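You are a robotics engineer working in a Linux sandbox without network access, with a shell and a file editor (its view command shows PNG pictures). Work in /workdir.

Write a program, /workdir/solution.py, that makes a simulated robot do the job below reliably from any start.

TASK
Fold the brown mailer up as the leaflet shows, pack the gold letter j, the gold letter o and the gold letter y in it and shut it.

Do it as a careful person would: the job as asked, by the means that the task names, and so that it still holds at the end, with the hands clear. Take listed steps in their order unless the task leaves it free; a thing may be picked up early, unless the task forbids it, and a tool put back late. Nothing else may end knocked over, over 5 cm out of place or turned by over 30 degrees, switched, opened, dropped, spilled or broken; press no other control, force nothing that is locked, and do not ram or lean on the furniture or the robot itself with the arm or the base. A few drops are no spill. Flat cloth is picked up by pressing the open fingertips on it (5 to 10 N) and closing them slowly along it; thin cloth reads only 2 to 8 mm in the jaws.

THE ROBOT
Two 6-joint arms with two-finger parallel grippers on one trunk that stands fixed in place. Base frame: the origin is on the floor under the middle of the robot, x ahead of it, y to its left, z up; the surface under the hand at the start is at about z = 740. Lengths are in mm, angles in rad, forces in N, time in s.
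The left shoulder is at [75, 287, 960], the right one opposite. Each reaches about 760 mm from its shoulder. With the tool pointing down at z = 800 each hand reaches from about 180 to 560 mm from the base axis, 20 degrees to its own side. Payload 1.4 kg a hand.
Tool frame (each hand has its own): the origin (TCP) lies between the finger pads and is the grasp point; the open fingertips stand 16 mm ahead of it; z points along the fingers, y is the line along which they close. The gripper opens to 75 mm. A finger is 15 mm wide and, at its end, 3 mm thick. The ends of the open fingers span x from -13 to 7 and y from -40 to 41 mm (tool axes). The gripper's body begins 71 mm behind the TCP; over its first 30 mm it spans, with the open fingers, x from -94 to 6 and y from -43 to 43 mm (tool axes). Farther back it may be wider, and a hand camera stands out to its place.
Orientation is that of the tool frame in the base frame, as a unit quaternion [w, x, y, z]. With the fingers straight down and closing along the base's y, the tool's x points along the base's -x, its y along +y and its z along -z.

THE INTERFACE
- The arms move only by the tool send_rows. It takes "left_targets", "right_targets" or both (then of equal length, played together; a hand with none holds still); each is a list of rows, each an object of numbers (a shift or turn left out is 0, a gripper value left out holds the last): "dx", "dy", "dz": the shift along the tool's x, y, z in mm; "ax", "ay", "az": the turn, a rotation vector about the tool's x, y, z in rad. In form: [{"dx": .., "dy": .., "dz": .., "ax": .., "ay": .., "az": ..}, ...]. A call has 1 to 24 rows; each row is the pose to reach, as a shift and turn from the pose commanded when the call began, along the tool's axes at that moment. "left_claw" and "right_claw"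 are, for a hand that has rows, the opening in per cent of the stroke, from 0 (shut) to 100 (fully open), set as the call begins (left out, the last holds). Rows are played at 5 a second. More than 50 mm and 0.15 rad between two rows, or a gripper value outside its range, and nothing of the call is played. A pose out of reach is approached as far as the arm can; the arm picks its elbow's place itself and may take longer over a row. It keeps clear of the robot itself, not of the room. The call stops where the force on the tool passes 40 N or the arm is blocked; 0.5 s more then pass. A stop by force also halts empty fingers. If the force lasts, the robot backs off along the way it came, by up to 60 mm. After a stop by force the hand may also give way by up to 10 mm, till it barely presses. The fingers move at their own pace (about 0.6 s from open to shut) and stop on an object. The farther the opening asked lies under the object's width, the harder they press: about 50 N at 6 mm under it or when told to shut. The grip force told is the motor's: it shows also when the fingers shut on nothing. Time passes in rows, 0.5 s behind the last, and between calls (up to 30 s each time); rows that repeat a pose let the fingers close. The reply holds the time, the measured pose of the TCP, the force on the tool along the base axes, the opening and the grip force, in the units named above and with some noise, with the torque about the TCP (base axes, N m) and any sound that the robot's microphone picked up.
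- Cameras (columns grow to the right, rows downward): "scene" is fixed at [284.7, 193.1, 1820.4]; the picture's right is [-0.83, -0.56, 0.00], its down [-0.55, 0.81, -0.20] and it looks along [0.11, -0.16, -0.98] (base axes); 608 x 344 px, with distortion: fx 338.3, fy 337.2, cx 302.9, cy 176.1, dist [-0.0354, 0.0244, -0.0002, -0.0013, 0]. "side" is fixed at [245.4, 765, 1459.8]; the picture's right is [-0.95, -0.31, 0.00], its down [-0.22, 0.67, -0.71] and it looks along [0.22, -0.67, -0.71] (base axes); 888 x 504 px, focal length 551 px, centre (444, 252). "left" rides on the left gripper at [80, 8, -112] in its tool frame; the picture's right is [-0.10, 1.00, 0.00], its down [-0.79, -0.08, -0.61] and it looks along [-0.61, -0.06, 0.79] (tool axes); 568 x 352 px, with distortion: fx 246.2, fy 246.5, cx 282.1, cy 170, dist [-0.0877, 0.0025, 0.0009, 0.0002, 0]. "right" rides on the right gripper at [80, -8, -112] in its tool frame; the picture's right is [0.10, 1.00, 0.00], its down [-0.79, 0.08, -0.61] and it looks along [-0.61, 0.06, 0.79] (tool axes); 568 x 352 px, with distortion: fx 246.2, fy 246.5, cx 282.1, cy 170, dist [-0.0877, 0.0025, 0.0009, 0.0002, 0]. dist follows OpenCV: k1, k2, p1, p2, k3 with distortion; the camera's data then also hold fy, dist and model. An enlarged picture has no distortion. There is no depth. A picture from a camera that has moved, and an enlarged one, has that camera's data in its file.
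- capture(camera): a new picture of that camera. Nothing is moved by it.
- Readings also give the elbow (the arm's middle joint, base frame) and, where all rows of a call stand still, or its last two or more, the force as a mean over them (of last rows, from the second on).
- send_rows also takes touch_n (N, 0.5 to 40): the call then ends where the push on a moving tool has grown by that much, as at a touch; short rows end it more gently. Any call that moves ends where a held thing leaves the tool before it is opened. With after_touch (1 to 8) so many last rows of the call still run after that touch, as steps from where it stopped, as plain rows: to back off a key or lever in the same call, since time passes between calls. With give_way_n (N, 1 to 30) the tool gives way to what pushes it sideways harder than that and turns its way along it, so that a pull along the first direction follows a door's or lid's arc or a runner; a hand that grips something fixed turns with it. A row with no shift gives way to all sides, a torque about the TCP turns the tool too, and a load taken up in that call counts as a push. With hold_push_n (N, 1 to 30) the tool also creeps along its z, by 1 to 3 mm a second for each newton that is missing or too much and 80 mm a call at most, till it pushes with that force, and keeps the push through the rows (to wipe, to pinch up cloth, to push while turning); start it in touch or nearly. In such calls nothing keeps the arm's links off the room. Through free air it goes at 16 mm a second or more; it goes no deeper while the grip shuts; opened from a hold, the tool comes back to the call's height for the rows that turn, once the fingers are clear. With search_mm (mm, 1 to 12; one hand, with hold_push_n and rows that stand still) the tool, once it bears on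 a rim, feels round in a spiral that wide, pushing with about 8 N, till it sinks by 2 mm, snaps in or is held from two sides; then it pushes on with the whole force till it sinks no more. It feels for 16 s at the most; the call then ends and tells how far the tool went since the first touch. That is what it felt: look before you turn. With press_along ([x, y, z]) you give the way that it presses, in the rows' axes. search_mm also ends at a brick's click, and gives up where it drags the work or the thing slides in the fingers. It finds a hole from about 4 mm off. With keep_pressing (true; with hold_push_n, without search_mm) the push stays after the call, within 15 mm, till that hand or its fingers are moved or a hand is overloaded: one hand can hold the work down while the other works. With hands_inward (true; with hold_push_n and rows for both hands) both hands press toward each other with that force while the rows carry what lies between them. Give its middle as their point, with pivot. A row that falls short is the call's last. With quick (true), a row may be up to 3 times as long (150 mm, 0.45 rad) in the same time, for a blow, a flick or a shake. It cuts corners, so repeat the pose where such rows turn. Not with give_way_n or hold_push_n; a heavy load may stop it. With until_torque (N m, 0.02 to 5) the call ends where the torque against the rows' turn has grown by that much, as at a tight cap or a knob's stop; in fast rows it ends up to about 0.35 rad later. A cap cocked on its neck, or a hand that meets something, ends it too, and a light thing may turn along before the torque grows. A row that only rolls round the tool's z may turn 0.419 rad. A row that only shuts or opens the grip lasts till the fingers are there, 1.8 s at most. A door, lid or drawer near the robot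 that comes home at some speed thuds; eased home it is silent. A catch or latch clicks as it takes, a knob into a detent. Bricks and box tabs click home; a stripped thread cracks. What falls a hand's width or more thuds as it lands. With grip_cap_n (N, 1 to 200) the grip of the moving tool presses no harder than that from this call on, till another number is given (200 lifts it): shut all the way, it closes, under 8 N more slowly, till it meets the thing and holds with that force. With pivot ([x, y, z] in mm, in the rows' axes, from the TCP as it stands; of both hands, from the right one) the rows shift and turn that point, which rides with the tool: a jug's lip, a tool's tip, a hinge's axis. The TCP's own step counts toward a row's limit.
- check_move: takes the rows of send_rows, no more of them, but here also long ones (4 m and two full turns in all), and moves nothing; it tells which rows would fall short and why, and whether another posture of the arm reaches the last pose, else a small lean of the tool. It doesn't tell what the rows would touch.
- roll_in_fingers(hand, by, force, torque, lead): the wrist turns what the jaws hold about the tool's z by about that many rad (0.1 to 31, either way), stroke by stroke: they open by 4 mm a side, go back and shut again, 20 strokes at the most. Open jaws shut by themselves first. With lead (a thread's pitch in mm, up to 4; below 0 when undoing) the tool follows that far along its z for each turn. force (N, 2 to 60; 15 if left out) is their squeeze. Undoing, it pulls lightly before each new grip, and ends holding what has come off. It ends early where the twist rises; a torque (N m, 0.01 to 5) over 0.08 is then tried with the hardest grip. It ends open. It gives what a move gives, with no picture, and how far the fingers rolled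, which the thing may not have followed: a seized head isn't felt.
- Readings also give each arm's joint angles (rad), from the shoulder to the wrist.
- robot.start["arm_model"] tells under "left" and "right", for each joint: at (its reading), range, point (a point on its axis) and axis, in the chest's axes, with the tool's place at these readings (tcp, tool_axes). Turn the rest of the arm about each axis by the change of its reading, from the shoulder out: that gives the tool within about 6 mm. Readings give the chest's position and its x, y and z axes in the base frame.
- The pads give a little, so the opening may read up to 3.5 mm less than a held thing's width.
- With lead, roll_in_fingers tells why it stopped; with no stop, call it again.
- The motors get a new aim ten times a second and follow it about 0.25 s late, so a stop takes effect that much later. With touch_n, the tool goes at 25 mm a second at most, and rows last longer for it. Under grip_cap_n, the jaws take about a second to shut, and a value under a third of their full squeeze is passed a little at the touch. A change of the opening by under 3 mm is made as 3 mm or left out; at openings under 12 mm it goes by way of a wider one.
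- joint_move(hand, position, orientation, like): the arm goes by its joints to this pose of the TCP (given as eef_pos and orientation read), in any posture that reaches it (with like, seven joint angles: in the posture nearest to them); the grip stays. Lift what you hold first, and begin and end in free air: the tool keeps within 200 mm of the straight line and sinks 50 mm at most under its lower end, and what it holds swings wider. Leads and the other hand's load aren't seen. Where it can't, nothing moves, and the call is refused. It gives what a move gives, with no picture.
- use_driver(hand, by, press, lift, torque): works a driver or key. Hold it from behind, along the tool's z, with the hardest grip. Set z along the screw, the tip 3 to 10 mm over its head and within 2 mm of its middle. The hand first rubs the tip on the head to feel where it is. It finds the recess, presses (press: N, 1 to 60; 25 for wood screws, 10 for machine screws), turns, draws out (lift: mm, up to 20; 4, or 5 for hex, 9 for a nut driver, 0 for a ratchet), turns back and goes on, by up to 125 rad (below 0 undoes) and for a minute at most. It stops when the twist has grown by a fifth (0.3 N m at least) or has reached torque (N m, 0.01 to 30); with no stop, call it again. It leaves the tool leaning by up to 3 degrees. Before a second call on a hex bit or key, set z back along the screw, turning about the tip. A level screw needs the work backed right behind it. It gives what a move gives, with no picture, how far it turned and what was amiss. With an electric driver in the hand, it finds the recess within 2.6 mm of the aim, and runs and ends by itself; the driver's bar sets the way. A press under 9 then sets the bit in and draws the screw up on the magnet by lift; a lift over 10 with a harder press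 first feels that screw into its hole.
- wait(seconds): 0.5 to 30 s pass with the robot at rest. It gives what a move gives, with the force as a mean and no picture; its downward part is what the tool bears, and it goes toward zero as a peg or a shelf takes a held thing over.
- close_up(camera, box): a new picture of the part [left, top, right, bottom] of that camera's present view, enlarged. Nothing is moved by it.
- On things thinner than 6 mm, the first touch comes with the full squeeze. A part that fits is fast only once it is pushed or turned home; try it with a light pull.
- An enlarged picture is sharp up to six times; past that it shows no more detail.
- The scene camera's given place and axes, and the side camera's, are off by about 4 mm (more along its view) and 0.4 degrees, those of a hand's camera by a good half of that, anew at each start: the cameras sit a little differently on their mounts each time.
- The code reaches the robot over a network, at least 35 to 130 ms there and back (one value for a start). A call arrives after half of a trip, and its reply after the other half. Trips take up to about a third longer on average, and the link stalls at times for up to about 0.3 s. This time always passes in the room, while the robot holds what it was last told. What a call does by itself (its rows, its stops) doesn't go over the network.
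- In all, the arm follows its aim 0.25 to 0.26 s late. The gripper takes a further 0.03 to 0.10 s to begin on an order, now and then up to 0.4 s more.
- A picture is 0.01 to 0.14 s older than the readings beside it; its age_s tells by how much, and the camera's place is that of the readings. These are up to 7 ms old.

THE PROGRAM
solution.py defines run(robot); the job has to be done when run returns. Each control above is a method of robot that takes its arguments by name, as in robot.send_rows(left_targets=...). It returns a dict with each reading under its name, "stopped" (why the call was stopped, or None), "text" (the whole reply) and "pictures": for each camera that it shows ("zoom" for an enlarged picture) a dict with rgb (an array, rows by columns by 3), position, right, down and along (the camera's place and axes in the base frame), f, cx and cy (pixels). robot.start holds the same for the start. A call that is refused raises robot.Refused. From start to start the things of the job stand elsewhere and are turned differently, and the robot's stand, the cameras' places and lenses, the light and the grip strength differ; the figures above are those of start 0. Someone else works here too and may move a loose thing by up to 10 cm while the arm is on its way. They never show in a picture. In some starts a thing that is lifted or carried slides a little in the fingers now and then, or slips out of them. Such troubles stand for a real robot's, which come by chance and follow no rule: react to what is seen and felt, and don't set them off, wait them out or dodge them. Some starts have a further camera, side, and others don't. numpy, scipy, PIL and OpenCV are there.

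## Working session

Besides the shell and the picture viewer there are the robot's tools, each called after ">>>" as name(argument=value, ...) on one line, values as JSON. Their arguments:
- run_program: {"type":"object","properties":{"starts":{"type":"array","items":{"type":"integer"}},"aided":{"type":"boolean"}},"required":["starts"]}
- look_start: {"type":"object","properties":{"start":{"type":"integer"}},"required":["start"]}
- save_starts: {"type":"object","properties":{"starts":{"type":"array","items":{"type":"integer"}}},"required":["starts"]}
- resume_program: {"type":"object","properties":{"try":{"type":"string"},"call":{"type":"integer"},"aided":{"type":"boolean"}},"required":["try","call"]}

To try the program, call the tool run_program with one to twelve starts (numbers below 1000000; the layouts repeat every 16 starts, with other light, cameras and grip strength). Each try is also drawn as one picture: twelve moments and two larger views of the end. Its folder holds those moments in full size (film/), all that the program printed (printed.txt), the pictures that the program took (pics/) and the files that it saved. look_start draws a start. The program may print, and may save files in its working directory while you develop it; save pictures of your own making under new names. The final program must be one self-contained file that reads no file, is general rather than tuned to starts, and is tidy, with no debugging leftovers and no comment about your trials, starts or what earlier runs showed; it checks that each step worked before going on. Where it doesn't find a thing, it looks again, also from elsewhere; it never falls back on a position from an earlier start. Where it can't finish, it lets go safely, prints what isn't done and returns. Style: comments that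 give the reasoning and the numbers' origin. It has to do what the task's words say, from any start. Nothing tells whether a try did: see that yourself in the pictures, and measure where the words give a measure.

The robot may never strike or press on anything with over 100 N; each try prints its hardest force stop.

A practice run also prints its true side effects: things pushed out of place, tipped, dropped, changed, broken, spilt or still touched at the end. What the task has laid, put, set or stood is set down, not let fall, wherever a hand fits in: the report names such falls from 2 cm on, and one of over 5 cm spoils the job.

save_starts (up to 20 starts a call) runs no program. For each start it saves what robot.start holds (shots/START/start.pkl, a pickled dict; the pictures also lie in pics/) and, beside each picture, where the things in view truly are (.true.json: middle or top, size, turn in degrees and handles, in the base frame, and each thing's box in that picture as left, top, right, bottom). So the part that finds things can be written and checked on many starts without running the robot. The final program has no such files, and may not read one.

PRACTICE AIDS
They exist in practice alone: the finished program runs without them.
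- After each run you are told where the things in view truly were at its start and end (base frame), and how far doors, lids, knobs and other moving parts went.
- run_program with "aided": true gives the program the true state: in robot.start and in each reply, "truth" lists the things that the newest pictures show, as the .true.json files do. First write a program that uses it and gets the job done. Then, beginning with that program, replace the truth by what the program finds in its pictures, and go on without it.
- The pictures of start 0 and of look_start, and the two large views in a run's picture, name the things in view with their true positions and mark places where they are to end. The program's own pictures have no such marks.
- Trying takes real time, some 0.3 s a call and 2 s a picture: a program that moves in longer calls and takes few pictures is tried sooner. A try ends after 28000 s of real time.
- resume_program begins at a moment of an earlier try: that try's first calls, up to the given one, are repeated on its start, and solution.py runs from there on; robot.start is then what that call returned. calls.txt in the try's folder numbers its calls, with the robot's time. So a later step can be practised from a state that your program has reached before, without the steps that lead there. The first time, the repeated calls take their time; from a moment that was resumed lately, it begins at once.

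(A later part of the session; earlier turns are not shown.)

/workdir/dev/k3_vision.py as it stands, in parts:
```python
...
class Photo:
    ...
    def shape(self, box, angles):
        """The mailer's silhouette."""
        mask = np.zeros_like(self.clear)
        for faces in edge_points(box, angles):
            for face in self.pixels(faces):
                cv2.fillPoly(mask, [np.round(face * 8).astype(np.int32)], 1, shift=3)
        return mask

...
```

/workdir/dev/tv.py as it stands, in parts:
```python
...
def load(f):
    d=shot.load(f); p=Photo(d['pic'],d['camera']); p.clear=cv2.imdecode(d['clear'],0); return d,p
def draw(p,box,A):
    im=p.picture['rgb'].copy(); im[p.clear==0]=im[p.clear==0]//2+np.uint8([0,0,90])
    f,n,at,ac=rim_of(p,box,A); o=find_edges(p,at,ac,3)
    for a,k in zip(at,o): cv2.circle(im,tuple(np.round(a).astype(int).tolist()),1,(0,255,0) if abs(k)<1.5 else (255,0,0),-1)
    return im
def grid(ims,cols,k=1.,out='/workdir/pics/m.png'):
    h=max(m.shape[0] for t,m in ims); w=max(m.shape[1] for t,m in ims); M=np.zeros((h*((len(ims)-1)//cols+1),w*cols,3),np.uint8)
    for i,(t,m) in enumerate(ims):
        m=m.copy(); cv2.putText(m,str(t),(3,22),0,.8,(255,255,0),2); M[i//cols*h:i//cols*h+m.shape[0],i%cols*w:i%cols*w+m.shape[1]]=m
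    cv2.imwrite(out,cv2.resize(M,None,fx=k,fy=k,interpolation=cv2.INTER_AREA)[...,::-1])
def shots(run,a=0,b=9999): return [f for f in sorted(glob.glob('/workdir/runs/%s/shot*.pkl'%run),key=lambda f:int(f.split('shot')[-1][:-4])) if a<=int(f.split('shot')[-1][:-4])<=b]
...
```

```bash
cd /workdir/dev; cat xlib.py x21.py lg.sh tv.py mk.sh ed.py; ls ../runs | tail -30; ls ../runs/056_start130 | head -40
```

```text
from k9_job import *  # DEV
import pickle, time, os, sys, traceback
np.set_printoptions(precision=1,suppress=True,linewidth=200)
NAME={'front wall':'front','back wall':'back','lid':'lid','tuck flap':'tuck','front ear':'front ear','back ear':'back ear','outer wall':'outer','wall top':'rim','inner wall':'inner','lid wing':'wing'}
CODE={'front':'F','back':'B','lid':'Lid','tuck':'Tk','front ear':'fe','back ear':'be','outer':'o','rim':'t','inner':'i','wing':'w'}
def code(n): return CODE[n] if isinstance(n,str) else ('L' if n[1]>0 else 'R')+CODE[n[0]]
def tang(truth):
    A={}
    for t in truth or []:
        if 'now' in t:
            n=t['name'].replace('brown mailer ','')
            A[(NAME[n.split(' ',1)[1]],1 if n[0]=='l' else -1) if n.startswith(('left ','right ')) else NAME[n]]=t['now']
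    return A
def tbox(truth):
    for t in truth or []:
        if t['name']=='brown mailer': return station(*t['centre'][:2],t['yaw']+90),t['tilt']
    return None,None
def tletters(truth): return {t['name'][-1]:pose(np.array(t['centre'])-[0,0,8],rz(t['yaw']*DEG)) for t in truth or [] if 'gold letter' in t['name']}
def diff(a,b): return untwist(inv(a)@b)[[0,1,5]]*[1,1,57.3]
def xyh(b): return np.r_[b[:2,3],heading_of(b)].round()
def extra(r):
    known=('time_s','left_eef','left_ori','left_wrist','left_ft','left_wid','left_grasp','left_joint a','left_elbow','right_eef','right_ori','right_wrist','right_ft','right_wid','right_grasp','right_joint a','right_elbow','chest','left joints allow','right joints allow','left_mean','right_mean')
    return ' | '.join(l for l in r['text'].split('\n') if l and not l.startswith(known))
KEEP=('box','angles','locked','seated','scene_error','ear_place','G','calls')
class DevJob(Job):
    def __init__(W,robot,saved=None):
        W.calls=0; W.last='left'; W.dry=getattr(robot,'dry',0) is True; W.truth=None; W.G=None; W.stage=''; W.quiet=('grip','hold','scooped','free','pinch'); W.out=open('log.txt','w',buffering=1); W.time=0
        start=saved['start'] if saved else robot.start
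        class Count:
            def __getattr__(s,n):
                if n=='start': return start
                f=getattr(robot,n)
                if not callable(f) or n=='Refused': return f
                def g(**k):
                    W.calls+=1; r=f(**k); W.time=r.get('time_s',W.time)
                    for h in('left','right'):
                        if h+'_targets' in k: W.last=h
                    if 'heard' in r or r['stopped'] or 'out of reach' in r['text'] or 'leant' in r['text']: W.log(' *',re.sub(r'stops so far[^|]*','',extra(r))[:200],[f.name for f in traceback.extract_stack()][-6:-3] if r['stopped'] or 'leant' in r['text'] else '')
                    if r.get('truth'): W.truth=r['truth']
                    return r
                return g
        super().__init__(Count()); W.note=W.devnote; W.hands.reply=robot.start
        if saved:
            W.__dict__.update(saved['job']); W.packed={n:Letter(*a) for n,a in saved['packed'].items()}
            for a in(W.left,W.right): a.__dict__.update(saved['arms'][a.hand])
        if W.dry: robot.work=W; globals()['expect']=lambda *a: None
        if W.dry and os.environ.get('CARD'): W.bearing=lambda arm,tool,*a,**k: tool
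    def log(W,*a): print(W.calls,*a,file=W.out)
    def keep(W,name):
        pickle.dump(dict(start={k:v for k,v in W.robot.start.items()},job={k:getattr(W,k) for k in KEEP},packed={n:(l.name,l.line,l.place) for n,l in W.packed.items()},
            arms={a.hand:{**a.__dict__,'sightings':[]} for a in(W.left,W.right)}),open('%s_%d.pkl'%(name,W.calls),'wb'))
        W.log('== kept',name,'t=%.0f'%W.time,W.tstate(W.truth))
    def tstate(W,truth,names=None):
        b,tilt=tbox(truth); A=tang(truth)
        return ('box%s t%.0f '%(xyh(b if W.G is None else W.G@b),tilt) if b is not None and (names is None or 'box' in names) else '')+' '.join('%s=%.0f'%(code(n),a) for n,a in A.items() if (abs(a)>3 if names is None else n in names))
    def devnote(W,tag,*names,arm=None,fit=None,found=None,**k):
        if tag=='travel':
            if k['room']<0 or k['tried']>25: W.log(' travel tight',{a:round(float(b)) for a,b in k.items()}); W.dry and print(W.stage,'travel tight',k,file=sys.stderr)
        elif tag=='look':
            b=tbox(W.truth)[0]
            if b is not None and W.G is None: W.G=W.box@inv(b); W.log('frame',diff(b,W.box))
            e=diff(W.G@b,W.box) if b is not None else np.zeros(3); m=diff(k['before'],W.box)
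            if np.abs(e).max()>2 or np.abs(m).max()>3 or fit.share<.85: W.log(' look moved',m,'err',e,'share %.2f'%fit.share,fit.points)
        elif tag=='survey':
            A=tang(W.truth); W.log('survey',xyh(W.box),' '.join('%s=%.0f/%.0f'%(code(n),W.angles[n],A.get(n,np.nan)) for n in names))
        elif tag=='sighting': W.log('sighting',arm.hand,'%.2f'%fit.share,fit.points,untwist(inv(W.box)@fit.box)*[1,1,1,57,57,57])
        elif found is not None:
            T=tletters(W.truth); G=np.eye(4) if W.G is None else W.G
            W.log(tag,' '.join('%s %.2f %s e%s'%(n,l.score,xyh(inv(W.box)@l.place) if tag=='inside' else xyh(l.place),(xyh(l.place)-xyh(G@T[l.name])) if l.name in T else '?') for n,l in found.items()),
                  {n:apply(inv(W.box)@G,p[:3,3]).round().tolist() for n,p in T.items()} if tag=='inside' else '')
        elif tag not in W.quiet:
            a=arm or getattr(W.hands,W.last)
            W.log(tag,a.hand[0],apply(W.where(a),[0,0,16]).round(),'F',(W.box[:3,:3].T@a.force).round(),'w',a.width,W.tstate(W.hands.reply.get('truth'),names))
    def record(W,photo,kind):
        if W.dry: return photo
        p=dict(photo.picture); p['rgb']=cv2.imencode('.png',p['rgb'])[1]
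        pickle.dump(dict(kind=kind,call=W.calls,stage=W.stage,pic=p,camera=photo.camera,clear=cv2.imencode('.png',photo.clear)[1],truth=W.truth,G=W.G,box=W.box,angles=dict(W.angles),locked=set(W.locked)),open('shot%03d.pkl'%W.calls,'wb'))
        return photo
    def scene_photo(W,points=None): return W.record(super().scene_photo(points),'scene' if points is None else 'zoom')
    def hand_photo(W,arm): return W.record(super().hand_photo(arm),arm.hand)
    def retreat(W):
        W.log('!! retreat',repr(sys.exc_info()[1]),[f.name for f in traceback.extract_tb(sys.exc_info()[2])][1:5],W.tstate(W.truth)); super().retreat()
class DryJob(DevJob):
    def look(W,*n): return 0
    def survey(W,*n): W.park(W.right,W.left)
    def locate(W):
        import lay; W.box=tbox(lay.things(int(os.environ.get('START',10))).values())[0]
        for a in(W.right,W.left): W.hands.jump(a,parking_place(a))
        for a in(W.left,W.right):
            V=W.calibration_views(a); print(a.hand,len(V),np.ptp([inverse(a.side,t)[0] for t in V],axis=0).round(1))
            for t in V: W.travel(a,inv(W.box)@t)
            W.park(a)
    def find_letters(W,names):
        import lay; W.park(W.left,W.right); return {n:Letter(n,LETTERS[n],p) for n,p in tletters(lay.things(int(os.environ.get('START',10))).values()).items() if n in names}
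    def see_letter(W,arm,l): l.score=1; return l
    def lid_angle(W): super().lid_angle(); return 90
    def look_inside(W): super().look_inside(); return {}
    def hand_photo(W,arm):
        p=W.robot.start['pictures'][arm.hand]; ph=Photo(p,arm.tool@arm.mount); ph.hide(finger_parts(arm.tool,arm.width)); return ph
def dev_run(robot,path=None,first=0,last=9,cls=DevJob):
    W=(DryJob if getattr(robot,'dry',0) is True else cls)(robot,path and pickle.load(open(path,'rb')))
    try:
        if not path: W.locate(); W.keep('cal')
        for what,action,check in W.steps()[first:last]:
            W.stage=action.__name__; W.attempt(what,action,check); W.keep(W.stage)
    except (Unfinished,Setback,robot.Refused) as e:
        with contextlib.suppress(Setback,robot.Refused): W.retreat()
        print('STOPPED',W.calls,W.stage,repr(e)); W.log('STOPPED',repr(e))
    else: print('DONE',W.calls,W.time); W.log('DONE')
    return W
from xlib import *  # DEV
def run(robot):
    dev_run(robot)
#!/bin/bash
# lg.sh RUN from-pattern lines
sed -n "/$2/,\$p" /workdir/runs/$1/log.txt | head -${3:-40} | sed 's/ (the readings are from.*//; s/; the commanded pose.*//; s/\. / /g; s/\.\]/]/g; s/  */ /g; s/\[ /[/g; s/out of reach, approached as far as the arm can: row [0-9]*//' | cut -c1-${4:-150}
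from xlib import *; import glob, shot
def load(f):
    d=shot.load(f); p=Photo(d['pic'],d['camera']); p.clear=cv2.imdecode(d['clear'],0); return d,p
def draw(p,box,A):
    im=p.picture['rgb'].copy(); im[p.clear==0]=im[p.clear==0]//2+np.uint8([0,0,90])
    f,n,at,ac=rim_of(p,box,A); o=find_edges(p,at,ac,3)
    for a,k in zip(at,o): cv2.circle(im,tuple(np.round(a).astype(int).tolist()),1,(0,255,0) if abs(k)<1.5 else (255,0,0),-1)
    return im
def grid(ims,cols,k=1.,out='/workdir/pics/m.png'):
    h=max(m.shape[0] for t,m in ims); w=max(m.shape[1] for t,m in ims); M=np.zeros((h*((len(ims)-1)//cols+1),w*cols,3),np.uint8)
    for i,(t,m) in enumerate(ims):
        m=m.copy(); cv2.putText(m,str(t),(3,22),0,.8,(255,255,0),2); M[i//cols*h:i//cols*h+m.shape[0],i%cols*w:i%cols*w+m.shape[1]]=m
    cv2.imwrite(out,cv2.resize(M,None,fx=k,fy=k,interpolation=cv2.INTER_AREA)[...,::-1])
def shots(run,a=0,b=9999): return [f for f in sorted(glob.glob('/workdir/runs/%s/shot*.pkl'%run),key=lambda f:int(f.split('shot')[-1][:-4])) if a<=int(f.split('shot')[-1][:-4])<=b]
if __name__=='__main__':
    L=[load(f) for f in shots(sys.argv[1],int(sys.argv[2]),int(sys.argv[3]))]
    grid([(d['call'],p.picture['rgb']) for d,p in L],int(sys.argv[4]),float(sys.argv[5]))
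#!/bin/bash
# mk.sh xN.py [pkl]: build a dev solution (keeps DEV notes) and dry-run it
cd /workdir/dev; cat $(ls k[0-9]_*.py) xlib.py $1 | grep -v '^from [kx][0-9l].*# DEV$' > ../solution.py
python3 dry.py ${START:-10} ${2:-$(grep -o "/workdir/runs/[^']*pkl" $1 | head -1)}
def sub(f,a,b,n=1):
    s=open(f).read(); assert s.count(a)==n,(f,a[:60],s.count(a)); open(f,'w').write(s.replace(a,b))
def block(f,start,end,new):
    s=open(f).read(); i=s.index(start); j=s.index(end,i); open(f,'w').write(s[:i]+new+s[j:])
049_start99
050_start96
051_start96
052_start96
053_start96
054_start96
055_start108
055_start109
055_start110
055_start111
055_start112
055_start113
055_start114
055_start115
055_start118
055_start121
055_start122
055_start123
056_start129
056_start130
056_start132
056_start133
056_start134
056_start135
056_start136
056_start137
056_start138
056_start140
056_start142
056_start143
build_left_wall_318.pkl
build_right_wall_353.pkl
cal_55.pkl
calls.txt
close_lid_499.pkl
crease_flaps_208.pkl
film
film.png
fold_tuck_467.pkl
fold_wings_452.pkl
log.txt
pack_letters_420.pkl
pics
printed.txt
shot003.pkl
shot004.pkl
shot006.pkl
shot009.pkl
shot012.pkl
shot015.pkl
shot018.pkl
shot021.pkl
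shot024.pkl
shot027.pkl
shot029.pkl
shot031.pkl
shot034.pkl
shot037.pkl
shot040.pkl
shot043.pkl
shot046.pkl
shot049.pkl
shot052.pkl
shot055.pkl
shot057.pkl
shot060.pkl
shot071.pkl
shot078.pkl
shot081.pkl
shot087.pkl
```

```bash
cd /workdir; for s in 129 130 132 133 134 135 136 137 138 140 142 143; do echo "== $s"; grep -E "stopped|retreat|STOPPED|DONE|lid angle|leant" runs/056_start$s/log.txt | grep -v "left the tool" | sed 's/ (the readings are from.*\[/ [/; s/; the commanded pose[^[]*\[/ [/' | cut -c1-260; done
```

```text
== 129
107 !! retreat Unfinished("the right hand's camera does not make out the blank") ['locate'] box[453. 266.   9.] t0 
107 STOPPED Unfinished("the right hand's camera does not make out the blank")
== 130
499 lid angle 90 89 0.92 214 l [-214.  395.  241.] F [1. 0. 0.] w 74.9 
499 DONE
== 132
298  * | stopped in row 1 (left hand): the force on the tool passed its limit at 40 N ['roll_in', 'seat_tabs', 'go']
336  * | stopped in row 2 (right hand): the force on the tool passed its limit at 40 N ['roll_in', 'seat_tabs', 'go']
521 lid angle 90 89 0.93 230 l [-222.  382.  244.] F [-0.  1. -0.] w 75.0 
521 DONE
== 133
41  * | stopped in row 18 (right hand): the arm was blocked ['<genexpr>', 'calibrate', 'travel']
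309 !! retreat Setback('the mailer does not look as it should') ['build_left_wall', 'roll_in', 'roll_flap', 'approach'] box[385. 190.  23.] t0 Rbe=83 Rfe=81 Ro=19 B=88 F=72 Ri=18 Li=19
335 !! retreat Unfinished('the mailer cannot be made out') ['attempt', '<lambda>', 'wall_stands', 'survey'] box[376. 196.  12.] t37 Li=19 Lfe=89 Lo=39 F=48 Lbe=89
335 STOPPED Unfinished('the mailer cannot be made out')
== 134
91  * | stopped in row 2 (left hand): the force on the tool passed its limit at 40 N ['reach', 'follow', 'go']
365  * heard: click, click | | stopped in row 2 (right hand): the force on the tool passed its limit at 40 N ['roll_in', 'seat_tabs', 'go']
528 lid angle 90 89 0.96 235 l [-225.  396.  242.] F [ 1. -0.  0.] w 74.8 
528 DONE
== 135
87 !! retreat Setback("a panel's end slips from the finger") ['stand_first_ear', 'straddle'] box[323. 174.   0.] t0 
339  * | stopped in row 2 (left hand): the force on the tool passed its limit at 40 N ['roll_in', 'seat_tabs', 'go']
345  * | stopped in row 4 (left hand): the force on the tool passed its limit at 40 N ['roll_in', 'seat_tabs', 'go']
354  * | stopped in row 2 (left hand): the force on the tool passed its limit at 40 N ['roll_in', 'seat_tabs', 'go']
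382 !! retreat Setback('the mailer does not look as it should') ['build_right_wall', 'roll_in', 'roll_flap', 'approach'] box[382. 171.  23.] t0 Lfe=90 Lo=90 Li=100 Lt=80 Lbe=90 F=86 B=86 Ri=19
409 !! retreat Setback('the mailer does not look as it should') ['build_right_wall', 'hold_wall', 'approach', 'look'] box[382. 171.  23.] t0 Lt=80 Lfe=90 Li=100 Lo=90 Lbe=90 F=86 B=86 Rfe=79
428 !! retreat Unfinished('the mailer cannot be made out') ['attempt', '<lambda>', 'wall_stands', 'survey'] box[382. 171.  23.] t0 Lt=80 Lfe=90 Lo=90 Li=100 Lbe=90
428 STOPPED Unfinished('the mailer cannot be made out')
== 136
350  * | stopped in row 2 (left hand): the force on the tool passed its limit at 42 N ['roll_in', 'seat_tabs', 'go']
353  * heard: click, click | | stopped in row 1 (left hand): the force on the tool passed its limit at 43 N ['roll_in', 'seat_tabs', 'go']
560 lid angle 90 91 0.95 191 l [-206.  400.  242.] F [ 1.  0. -1.] w 75.0 
560 DONE
== 137
300  * | stopped in row 2 (left hand): the force on the tool passed its limit at 40 N ['roll_in', 'seat_tabs', 'go']
340  * | stopped in row 2 (right hand): the force on the tool passed its limit at 40 N ['roll_in', 'seat_tabs', 'go']
500 lid angle 90 89 0.94 218 l [-220.  388.  241.] F [ 1.  0. -0.] w 74.9 
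500 DONE
== 138
353  * | stopped in row 2 (right hand): the force on the tool passed its limit at 40 N ['roll_in', 'seat_tabs', 'go']
356  * | stopped in row 4 (right hand): the force on the tool passed its limit at 40 N ['roll_in', 'seat_tabs', 'go']
398  * the right forearm leant on something, up to 6 N |  ['reach', 'follow', 'go']
529 lid angle 88 89 0.96 227 l [-222.  387.  241.] F [2. 2. 1.] w 75.1 
529 DONE
== 140
295  * | stopped in row 1 (left hand): the force on the tool passed its limit at 40 N ['roll_in', 'seat_tabs', 'go']
310  * | stopped in row 1 (left hand): the force on the tool passed its limit at 40 N ['roll_in', 'seat_tabs', 'go']
518 lid angle 64 65 0.64 166 l [-221.  391.  241.] F [ 1.  0. -1.] w 74.9 
549 lid angle 66 65 0.65 161 l [-221.  390.  243.] F [ 0. -1. -1.] w 74.9 
580 lid angle 64 63 0.65 161 l [-220.  391.  241.] F [-1. -0. -0.] w 74.9 
611 lid angle 66 65 0.62 172 l [-219.  391.  241.] F [-0.  0. -0.] w 74.9 
611 !! retreat Unfinished('shutting the lid did not work in four attempts') ['attempt'] box[386. 145.  -1.] t0 Lt=84 Lfe=90 Lo=90 Li=95 Lw=89 Lbe=90
611 STOPPED Unfinished('shutting the lid did not work in four attempts')
== 142
310  * | stopped in row 2 (left hand): the force on the tool passed its limit at 40 N ['roll_in', 'seat_tabs', 'go']
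351  * | stopped in row 2 (right hand): the force on the tool passed its limit at 40 N ['roll_in', 'seat_tabs', 'go']
519 lid angle 88 89 0.89 213 l [-209.  395.  241.] F [ 0.  1. -0.] w 75.0 
519 DONE
== 143
320  * heard: click, click | | stopped in row 2 (left hand): the force on the tool passed its limit at 40 N ['roll_in', 'seat_tabs', 'go']
357  * | stopped in row 3 (right hand): the force on the tool passed its limit at 40 N ['roll_in', 'seat_tabs', 'go']
361  * | stopped in row 1 (right hand): the force on the tool passed its limit at 40 N ['roll_in', 'seat_tabs', 'go']
387 !! retreat Setback('the tabs did not click') ['build_right_wall', 'roll_in', 'seat_tabs'] box[392. 184.  27.] t0 Ro=90 Lfe=90 Ri=110 Li=88 Lo=90 Rfe=91 Rbe=91 Rt=69 Lt=92 Lbe=90 F=86
427 !! retreat Setback('the flap does not roll over') ['build_right_wall', 'roll_in', 'roll_flap'] box[387. 160.  23.] t0 Lfe=90 Lo=90 Li=90 Rt=90 Lt=91 Rfe=90 Lbe=90 Ri=90 Ro=90 F=89 Rbe=90
466 !! retreat Setback('the flap does not roll over') ['build_right_wall', 'roll_in', 'roll_flap'] box[386. 162.  22.] t0 Lfe=90 Lo=90 Li=90 Rt=90 Lt=90 Lbe=90 Rfe=90 Ri=89 Ro=90 Rbe=90 F=90
498  * | stopped in row 2 (right hand): the force on the tool passed its limit at 40 N ['roll_in', 'seat_tabs', 'go']
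527 !! retreat Setback('the tabs did not click') ['build_right_wall', 'roll_in', 'seat_tabs'] box[389. 171.  25.] t0 Ri=86 Ro=90 Lfe=90 Lo=90 Li=91 Rfe=90 Rbe=90 Lt=90 Rt=94 Lbe=90 F=90
537 !! retreat Unfinished('locking the right wall did not work in four attempts') ['attempt'] box[388. 167.  26.] t0 Lt=89 Lo=90 Lfe=90 Li=91 Lbe=90
537 STOPPED Unfinished('locking the right wall did not work in four attempts')
```

View /workdir/runs/056_start130/film.png

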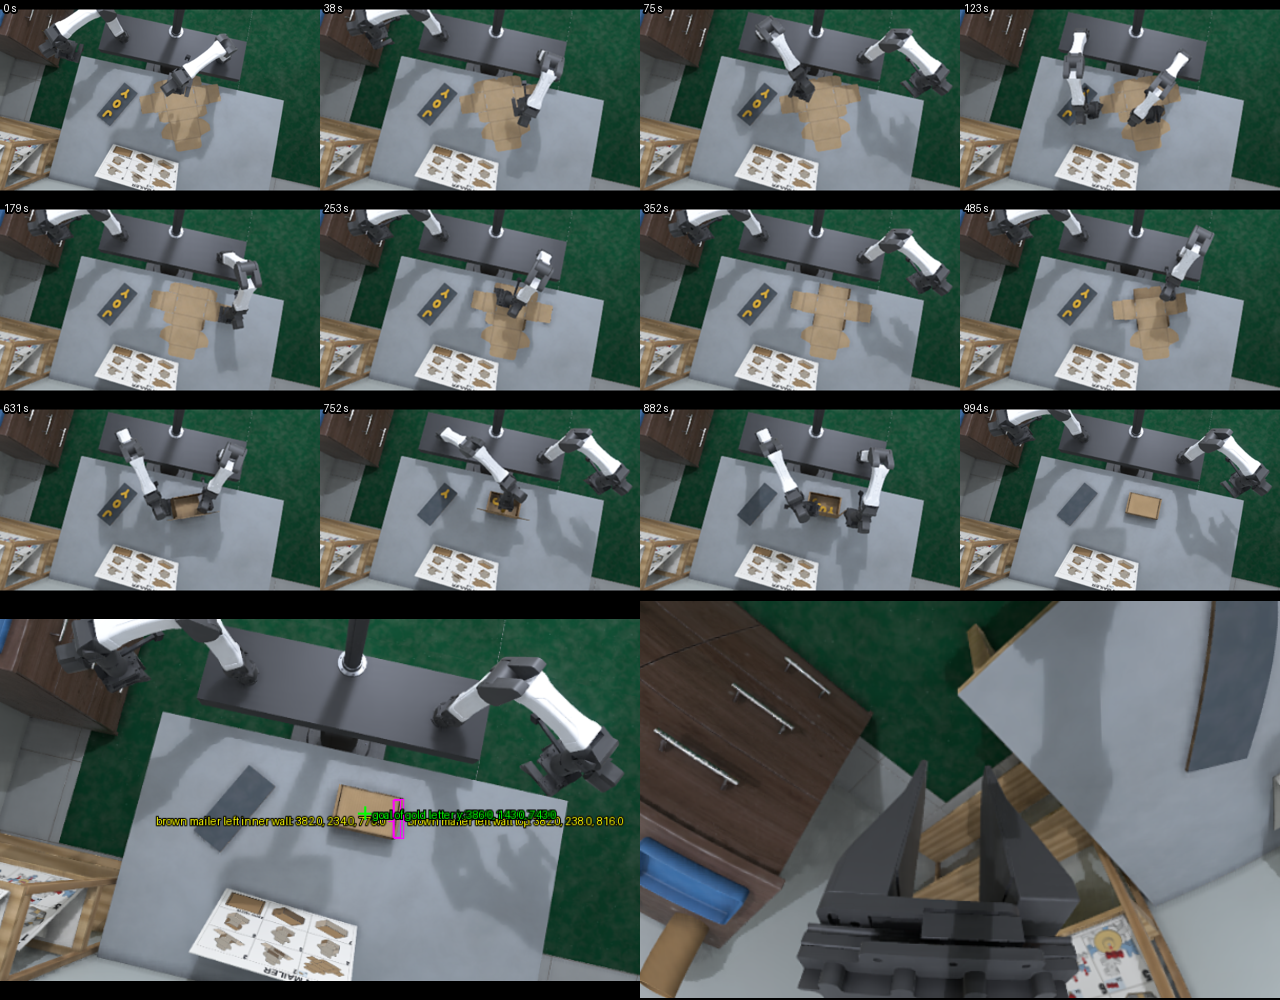

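```bash
cd /workdir; dev/lg.sh 056_start129 "frame" 40 170; echo; dev/lg.sh 056_start133 "kept crease_flaps" 50 170
```

```text
4 frame [1.6 0.9 0.3]
4 look moved [53.5 216.2 9.3] err [0 -0 -0] share 1.00 329
9 sighting left 0.92 284 [2.4 -10.6 13.7 -2.4 0.7 1.8]
12 sighting left 0.99 188 [-1.3 2.1 -7.3 -0.8 -0 0.6]
15 sighting left 0.99 170 [-1.6 0.8 -1.3 -0 0.2 0.2]
18 sighting left 1.00 156 [-1.7 -1.7 -1.2 -0.2 -0.3 -0.2]
21 sighting left 1.00 151 [0.6 -2.1 1.8 -0.1 0 -0.1]
24 sighting left 1.00 188 [-0.3 -0.1 -1 -0 -0.1 -0.1]
27 sighting left 1.00 124 [-0.3 0.7 0.3 0.1 0 -0.1]
29 survey [454 266 9] 
34 sighting right 0.95 251 [0.9 -0.2 2.1 -0.2 0.7 -3 ]
37 sighting right 0.00 163 [0 0 0 0 0 0]
40 sighting right 0.27 240 [-1.5 -2 -1.4 -0 0.3 0 ]
43 sighting right 0.00 182 [0 0 0 0 0 0]
46 sighting right 0.00 205 [0 0 0 0 0 0]
49 sighting right 0.46 187 [-0.7 -1.9 -2 -0.1 0.4 0 ]
52 sighting right 0.29 195 [-0.4 -0.6 -0.5 0 0.5 0.2]
55 survey [454 266 9] 
60 sighting right 0.95 250 [-1.4 0.7 -0 -0 0.2 0.1]
63 sighting right 0.00 169 [0 0 0 0 0 0]
66 sighting right 0.25 240 [-0.3 -0.9 -1 -0.1 -0 -0.3]
69 sighting right 0.00 182 [0 0 0 0 0 0]
72 sighting right 0.00 181 [0 0 0 0 0 0]
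75 sighting right 0.40 223 [3.4 1.4 0.1 -0.1 -0.2 -0.4]
78 sighting right 0.03 206 [-0.6 0 -0.7 -0 0.1 0 ]
81 survey [454 266 9] 
86 sighting right 0.95 250 [-0.1 0.2 0.1 0 -0 0 ]
89 sighting right 0.00 166 [0 0 0 0 0 0]
92 sighting right 0.28 238 [0.1 -2.7 -1 -0 0.1 -0.1]
95 sighting right 0.00 182 [0 0 0 0 0 0]
98 sighting right 0.00 179 [0 0 0 0 0 0]
101 sighting right 0.00 219 [0 0 0 0 0 0]
104 sighting right 0.24 202 [0 -1.7 -1.4 0.1 -0.3 0 ]
107 survey [454 266 9] 
107 !! retreat Unfinished("the right hand's camera does not make out the blank") ['locate'] box[453 266 9] t0 
107 STOPPED Unfinished("the right hand's camera does not make out the blank")

229 == kept crease_flaps t=458 box[373 202 1] t0 Li=19 Lfe=89 Lo=42 Lbe=89
244 wall 0+51 lean 7 l [-80 96 52] F [-2 -0 4] w 2.1 box[390 189 21] t0 Lfe=90 F=50
245 seen 51 l [-81 95 52] F [-2 -0 4] w 2.1 
254 wall 20+50 lean 15 l [-57 96 50] F [-2 1 4] w 2.1 box[390 189 21] t0 Lfe=90 F=70
255 seen 71 l [-57 95 50] F [-2 1 4] w 2.1 
264 wall 32+50 lean 21 l [-44 96 45] F [-0 1 4] w 2.1 box[389 190 21] t0 Lfe=90 F=82
265 seen 83 l [-44 95 45] F [-0 1 4] w 2.1 
274 wall 39+49 lean 22 l [-38 96 42] F [-2 0 3] w 2.1 box[388 190 21] t0 Lfe=90 F=88
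275 seen 93 l [-37 96 42] F [-2 0 3] w 2.1 
279 front held r [2 -68 75] F [-2 -0 7] w 62.4 box[389 190 21] t0 Rfe=85 F=88
282 front up 10 r [5 -68 74] F [-2 0 7] w 62.4 box[389 190 21] t0 Rfe=84 F=91
288 wall 0+66 lean -14 l [64 96 52] F [3 -0 3] w 2.1 box[387 190 22] t0 Lbe=89 B=65
289 seen 64 l [68 94 52] F [3 -0 3] w 2.1 
298 wall 23+65 lean -9 l [44 94 47] F [1 -0 5] w 2.1 box[385 190 22] t0 Lbe=90 B=88
299 seen 87 l [44 93 47] F [1 -0 5] w 2.1 
302 both held 8 r [3 -68 69] F [-2 -0 12] w 62.4 box[385 190 23] t0 Rbe=83 Rfe=81 B=88
305 helper off l [43 206 159] F [2 -1 0] w 30.0 box[385 190 23] t0 B=88 Lid=-0 F=72
309 !! retreat Setback('the mailer does not look as it should') ['build_left_wall', 'roll_in', 'roll_flap', 'approach'] box[385 190 23] t0 Rbe=83 Rfe=81 Ro=19 B=88 F=72 R
315 * right hand  (row 1: the arm can't take that pose from this posture; short by 16.0 mm and 0.017 rad) | 
335 !! retreat Unfinished('the mailer cannot be made out') ['attempt', '<lambda>', 'wall_stands', 'survey'] box[376 196 12] t37 Li=19 Lfe=89 Lo=39 F=48 Lbe=89
335 STOPPED Unfinished('the mailer cannot be made out')
```

```bash
cd /workdir; dev/lg.sh 056_start135 " palm " 50 170; echo;  dev/lg.sh 056_start140 "kept fold_tuck" 30 170; cd dev; python3 tv.py 056_start140 505 520 2 0.9
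```

```text
335 palm l [22 87 30] F [-0 -2 1] w 40.4 box[386 185 22] t0 Lo=89 Li=64 Lt=92
336 closed l [23 89 29] F [-3 1 6] w 16.8 box[387 185 21] t0 Li=94 Lo=90 Lt=77
338 pressed l [27 92 25] F [-10 2 26] w 8.4 box[390 184 20] t0 Li=111 Lo=90 Lt=69
339 * | stopped in row 2 (left hand): the force on the tool passed its limit at 40 N
341 jaws 10.0 l [26 94 20] F [-3 2 18] w 10.4 box[391 189 20] t0 Lo=90 Li=110 Lt=69
342 jaws 0.0 l [27 94 19] F [-3 1 17] w 8.4 box[391 189 20] t0 Lo=90 Li=110 Lt=70
343 jaws 9.4 l [27 94 19] F [-1 3 19] w 10.6 box[391 189 20] t0 Lo=90 Li=110 Lt=69
344 jaws 0.0 l [27 94 19] F [-4 2 19] w 8.4 box[391 189 20] t0 Lo=90 Li=111 Lt=69
345 * | stopped in row 4 (left hand): the force on the tool passed its limit at 40 N
347 jaws 10.6 l [27 93 20] F [-1 3 17] w 8.4 box[392 189 20] t0 Lo=90 Li=111 Lt=69
348 jaws 16.0 l [28 90 19] F [-2 3 16] w 16.8 box[392 189 20] t0 Lo=90 Li=100 Lt=72
349 jaws 9.7 l [28 91 20] F [-2 3 17] w 12.0 box[392 189 20] t0 Lo=90 Li=108 Lt=69
350 palm l [17 95 24] F [-0 1 -0] w 40.0 box[392 189 20] t0 Lo=90 Li=107 Lt=70
351 closed l [19 93 24] F [0 -0 2] w 14.0 box[392 189 20] t0 Lo=90 Li=107 Lt=70
353 pressed l [18 96 19] F [-10 3 28] w 8.4 box[392 189 20] t0 Lo=90 Li=111 Lt=69
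354 * | stopped in row 2 (left hand): the force on the tool passed its limit at 40 N
356 jaws 10.0 l [20 98 17] F [-5 1 23] w 9.6 box[392 193 19] t0 Lo=90 Li=105 Lt=75
357 jaws 0.0 l [20 98 17] F [-3 3 22] w 8.6 box[392 193 19] t0 Lo=90 Li=105 Lt=76
358 * heard: click, click | 
358 jaws 9.4 l [20 98 17] F [-4 3 25] w 10.2 box[392 193 19] t0 Lo=90 Li=100 Lt=81
369 look moved [5.4 1.1 -2.2] err [1.5 -0.8 -0.5] share 0.91 253
369 survey [393 191 19] Lo=89/90
369 == kept build_left_wall t=669 box[391 192 19] t0 Lt=80 Lfe=90 Lo=90 Li=99 Lbe=90
374 look moved [0.4 0.8 -0.1] err [1.9 -0.1 -0.6] share 0.80 244
376 wall held l [-23 97 19] F [1 0 2] w 8.6 box[390 193 19] t0 
377 look moved [0.3 1.2 -0.3] err [2.8 -0.1 -0.9] share 0.89 203
382 !! retreat Setback('the mailer does not look as it should') ['build_right_wall', 'roll_in', 'roll_flap', 'approach'] box[382 171 23] t0 Lfe=90 Lo=90 Li=100 Lt=80 Lbe=
405 survey [384 171 23] Ro=21/nan Ri=18/nan
409 !! retreat Setback('the mailer does not look as it should') ['build_right_wall', 'hold_wall', 'approach', 'look'] box[382 171 23] t0 Lt=80 Lfe=90 Li=100 Lo=90 Lbe=90 
428 !! retreat Unfinished('the mailer cannot be made out') ['attempt', '<lambda>', 'wall_stands', 'survey'] box[382 171 23] t0 Lt=80 Lfe=90 Lo=90 Li=100 Lbe=90
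428 STOPPED Unfinished('the mailer cannot be made out')

485 == kept fold_tuck t=958 box[391 144 -1] t0 Lt=84 Lfe=90 Lw=87 Lo=90 Li=95
491 follow [-1 0 1] l [47 -6 224] F [1 -1 2] w 56.4 box[391 145 -1] t0 Tk=57 Lid=4
492 follow [-2 -0 0] l [30 -6 208] F [2 -1 3] w 56.4 box[391 145 -1] t0 Tk=73 Lid=9
493 follow [-1 -1 0] l [23 -5 189] F [-1 1 2] w 56.4 box[391 145 -1] t0 Tk=90 Lid=13
494 follow [-1 -3 -0] l [27 -5 176] F [-4 1 3] w 56.8 box[391 145 -1] t0 Tk=106 Lid=13
495 follow [-0 -3 -0] l [29 -6 167] F [-2 -1 3] w 56.8 box[391 145 -1] t0 Tk=116 Lid=9
496 follow [-4 -3 -1] l [28 -7 165] F [-0 0 3] w 43.9 box[391 144 -1] t0 Tk=122 Lid=5
497 follow [-5 -2 1] l [9 -7 154] F [3 -0 4] w 43.9 box[391 144 -1] t0 Tk=123 Lid=19
498 follow [-6 -2 1] l [-7 -7 143] F [1 -0 3] w 44.2 box[391 144 -1] t0 Tk=123 Lid=31
499 * | stopped in row 5 (left hand): the held thing left the tool
500 follow [-1 -1 2] l [-27 -8 126] F [0 0 3] w 41.9 box[385 144 -1] t0 Tk=124 Lid=45
501 follow [2 -1 2] l [-32 -7 112] F [-1 0 4] w 42.9 box[385 144 -1] t0 Tk=123 Lid=55
502 follow [4 -1 3] l [-34 -7 103] F [1 1 3] w 42.6 box[388 144 -1] t0 Tk=122 Lid=62
503 follow [5 -1 4] l [-34 -7 95] F [-1 -1 4] w 42.9 box[389 144 -1] t0 Tk=122 Lid=67
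504 follow [6 -1 5] l [-34 -7 95] F [1 -0 2] w 42.9 box[389 144 -1] t0 Tk=121 Lid=67
505 follow [8 -3 6] l [-42 -4 99] F [0 -1 3] w 48.8 box[388 145 -1] t0 Tk=105 Lid=67
506 follow [9 -4 6] l [-54 -5 104] F [-1 -1 2] w 70.0 box[386 145 -1] t0 Tk=105 Lid=68
507 follow [10 -5 7] l [-57 -5 96] F [0 1 2] w 70.0 box[386 145 -1] t0 Tk=100 Lid=77
508 follow [10 -6 7] l [-58 -5 86] F [1 -1 2] w 70.0 box[386 145 -1] t0 Tk=94 Lid=86
509 follow [10 -7 8] l [-58 -5 78] F [-1 -0 10] w 70.0 box[386 145 -1] t0 Lid=91 Tk=88
511 off l [-60 -4 159] F [-1 -1 -2] w 70.0 box[386 145 -1] t0 Lid=91 Tk=88
513 look moved [-9 -1.3 0.1] err [-2.1 -0.5 -0.6] share 0.98 278
513 survey [384 144 -1] Lid=81/nan Tk=96/nan
518 lid angle 64 65 0.64 166 l [-221 391 241] F [1 0 -1] w 74.9 
523 follow [1 -1 6] l [41 -4 215] F [-0 1 0] w 55.8 box[386 145 -1] t0 Lid=91 Tk=88
524 follow [1 -2 6] l [29 -5 207] F [-2 1 -1] w 55.8 box[386 145 -1] t0 Lid=91 Tk=88
525 follow [-1 -2 9] l [25 -6 186] F [-1 0 0] w 55.8 box[386 145 -1] t0 Lid=91 Tk=88
526 follow [-5 -1 9] l [33 -8 175] F [-1 0 -1] w 55.8 box[386 145 -1] t0 Lid=91 Tk=88
527 follow [-9 -0 9] l [35 -8 166] F [-1 0 0] w 55.8 box[386 145 -1] t0 Lid=91 Tk=88
528 follow [-5 -1 8] l [18 -5 167] F [1 -0 0] w 43.9 box[386 145 -1] t0 Lid=91 Tk=88
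```

View /workdir/pics/m.png

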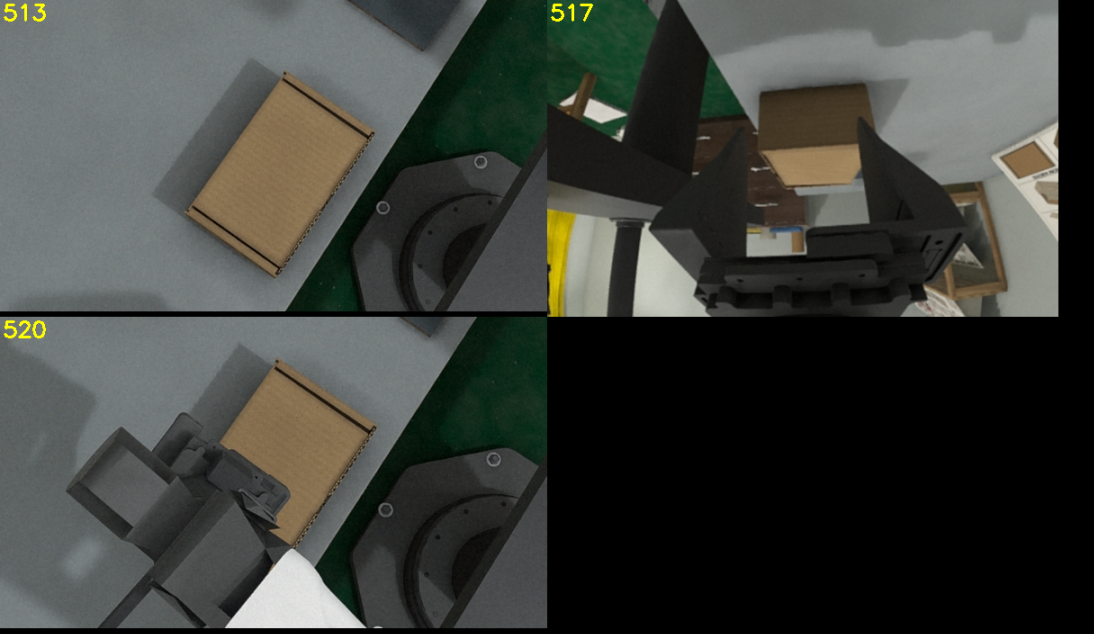

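```bash
cd /workdir/dev; cat > t9.py <<'E'
from tv import *
ims=[]
for run,a,b in (('056_start129',34,40),('056_start133',305,311),('056_start135',374,384),('056_start140',517,519)):
    for f in shots(run,a,b):
        d,p=load(f); im=draw(p,d['box'],d['angles']); k=400/max(im.shape[:2]) if im.shape[0]>400 else 480/im.shape[1]
        ims.append((run[-3:]+':%d'%d['call'],cv2.resize(im,None,fx=k,fy=k,interpolation=cv2.INTER_AREA)))
grid(ims,4,.9,'/workdir/pics/n.png'); print(len(ims))
E
python3 t9.py
```

```text
12
```

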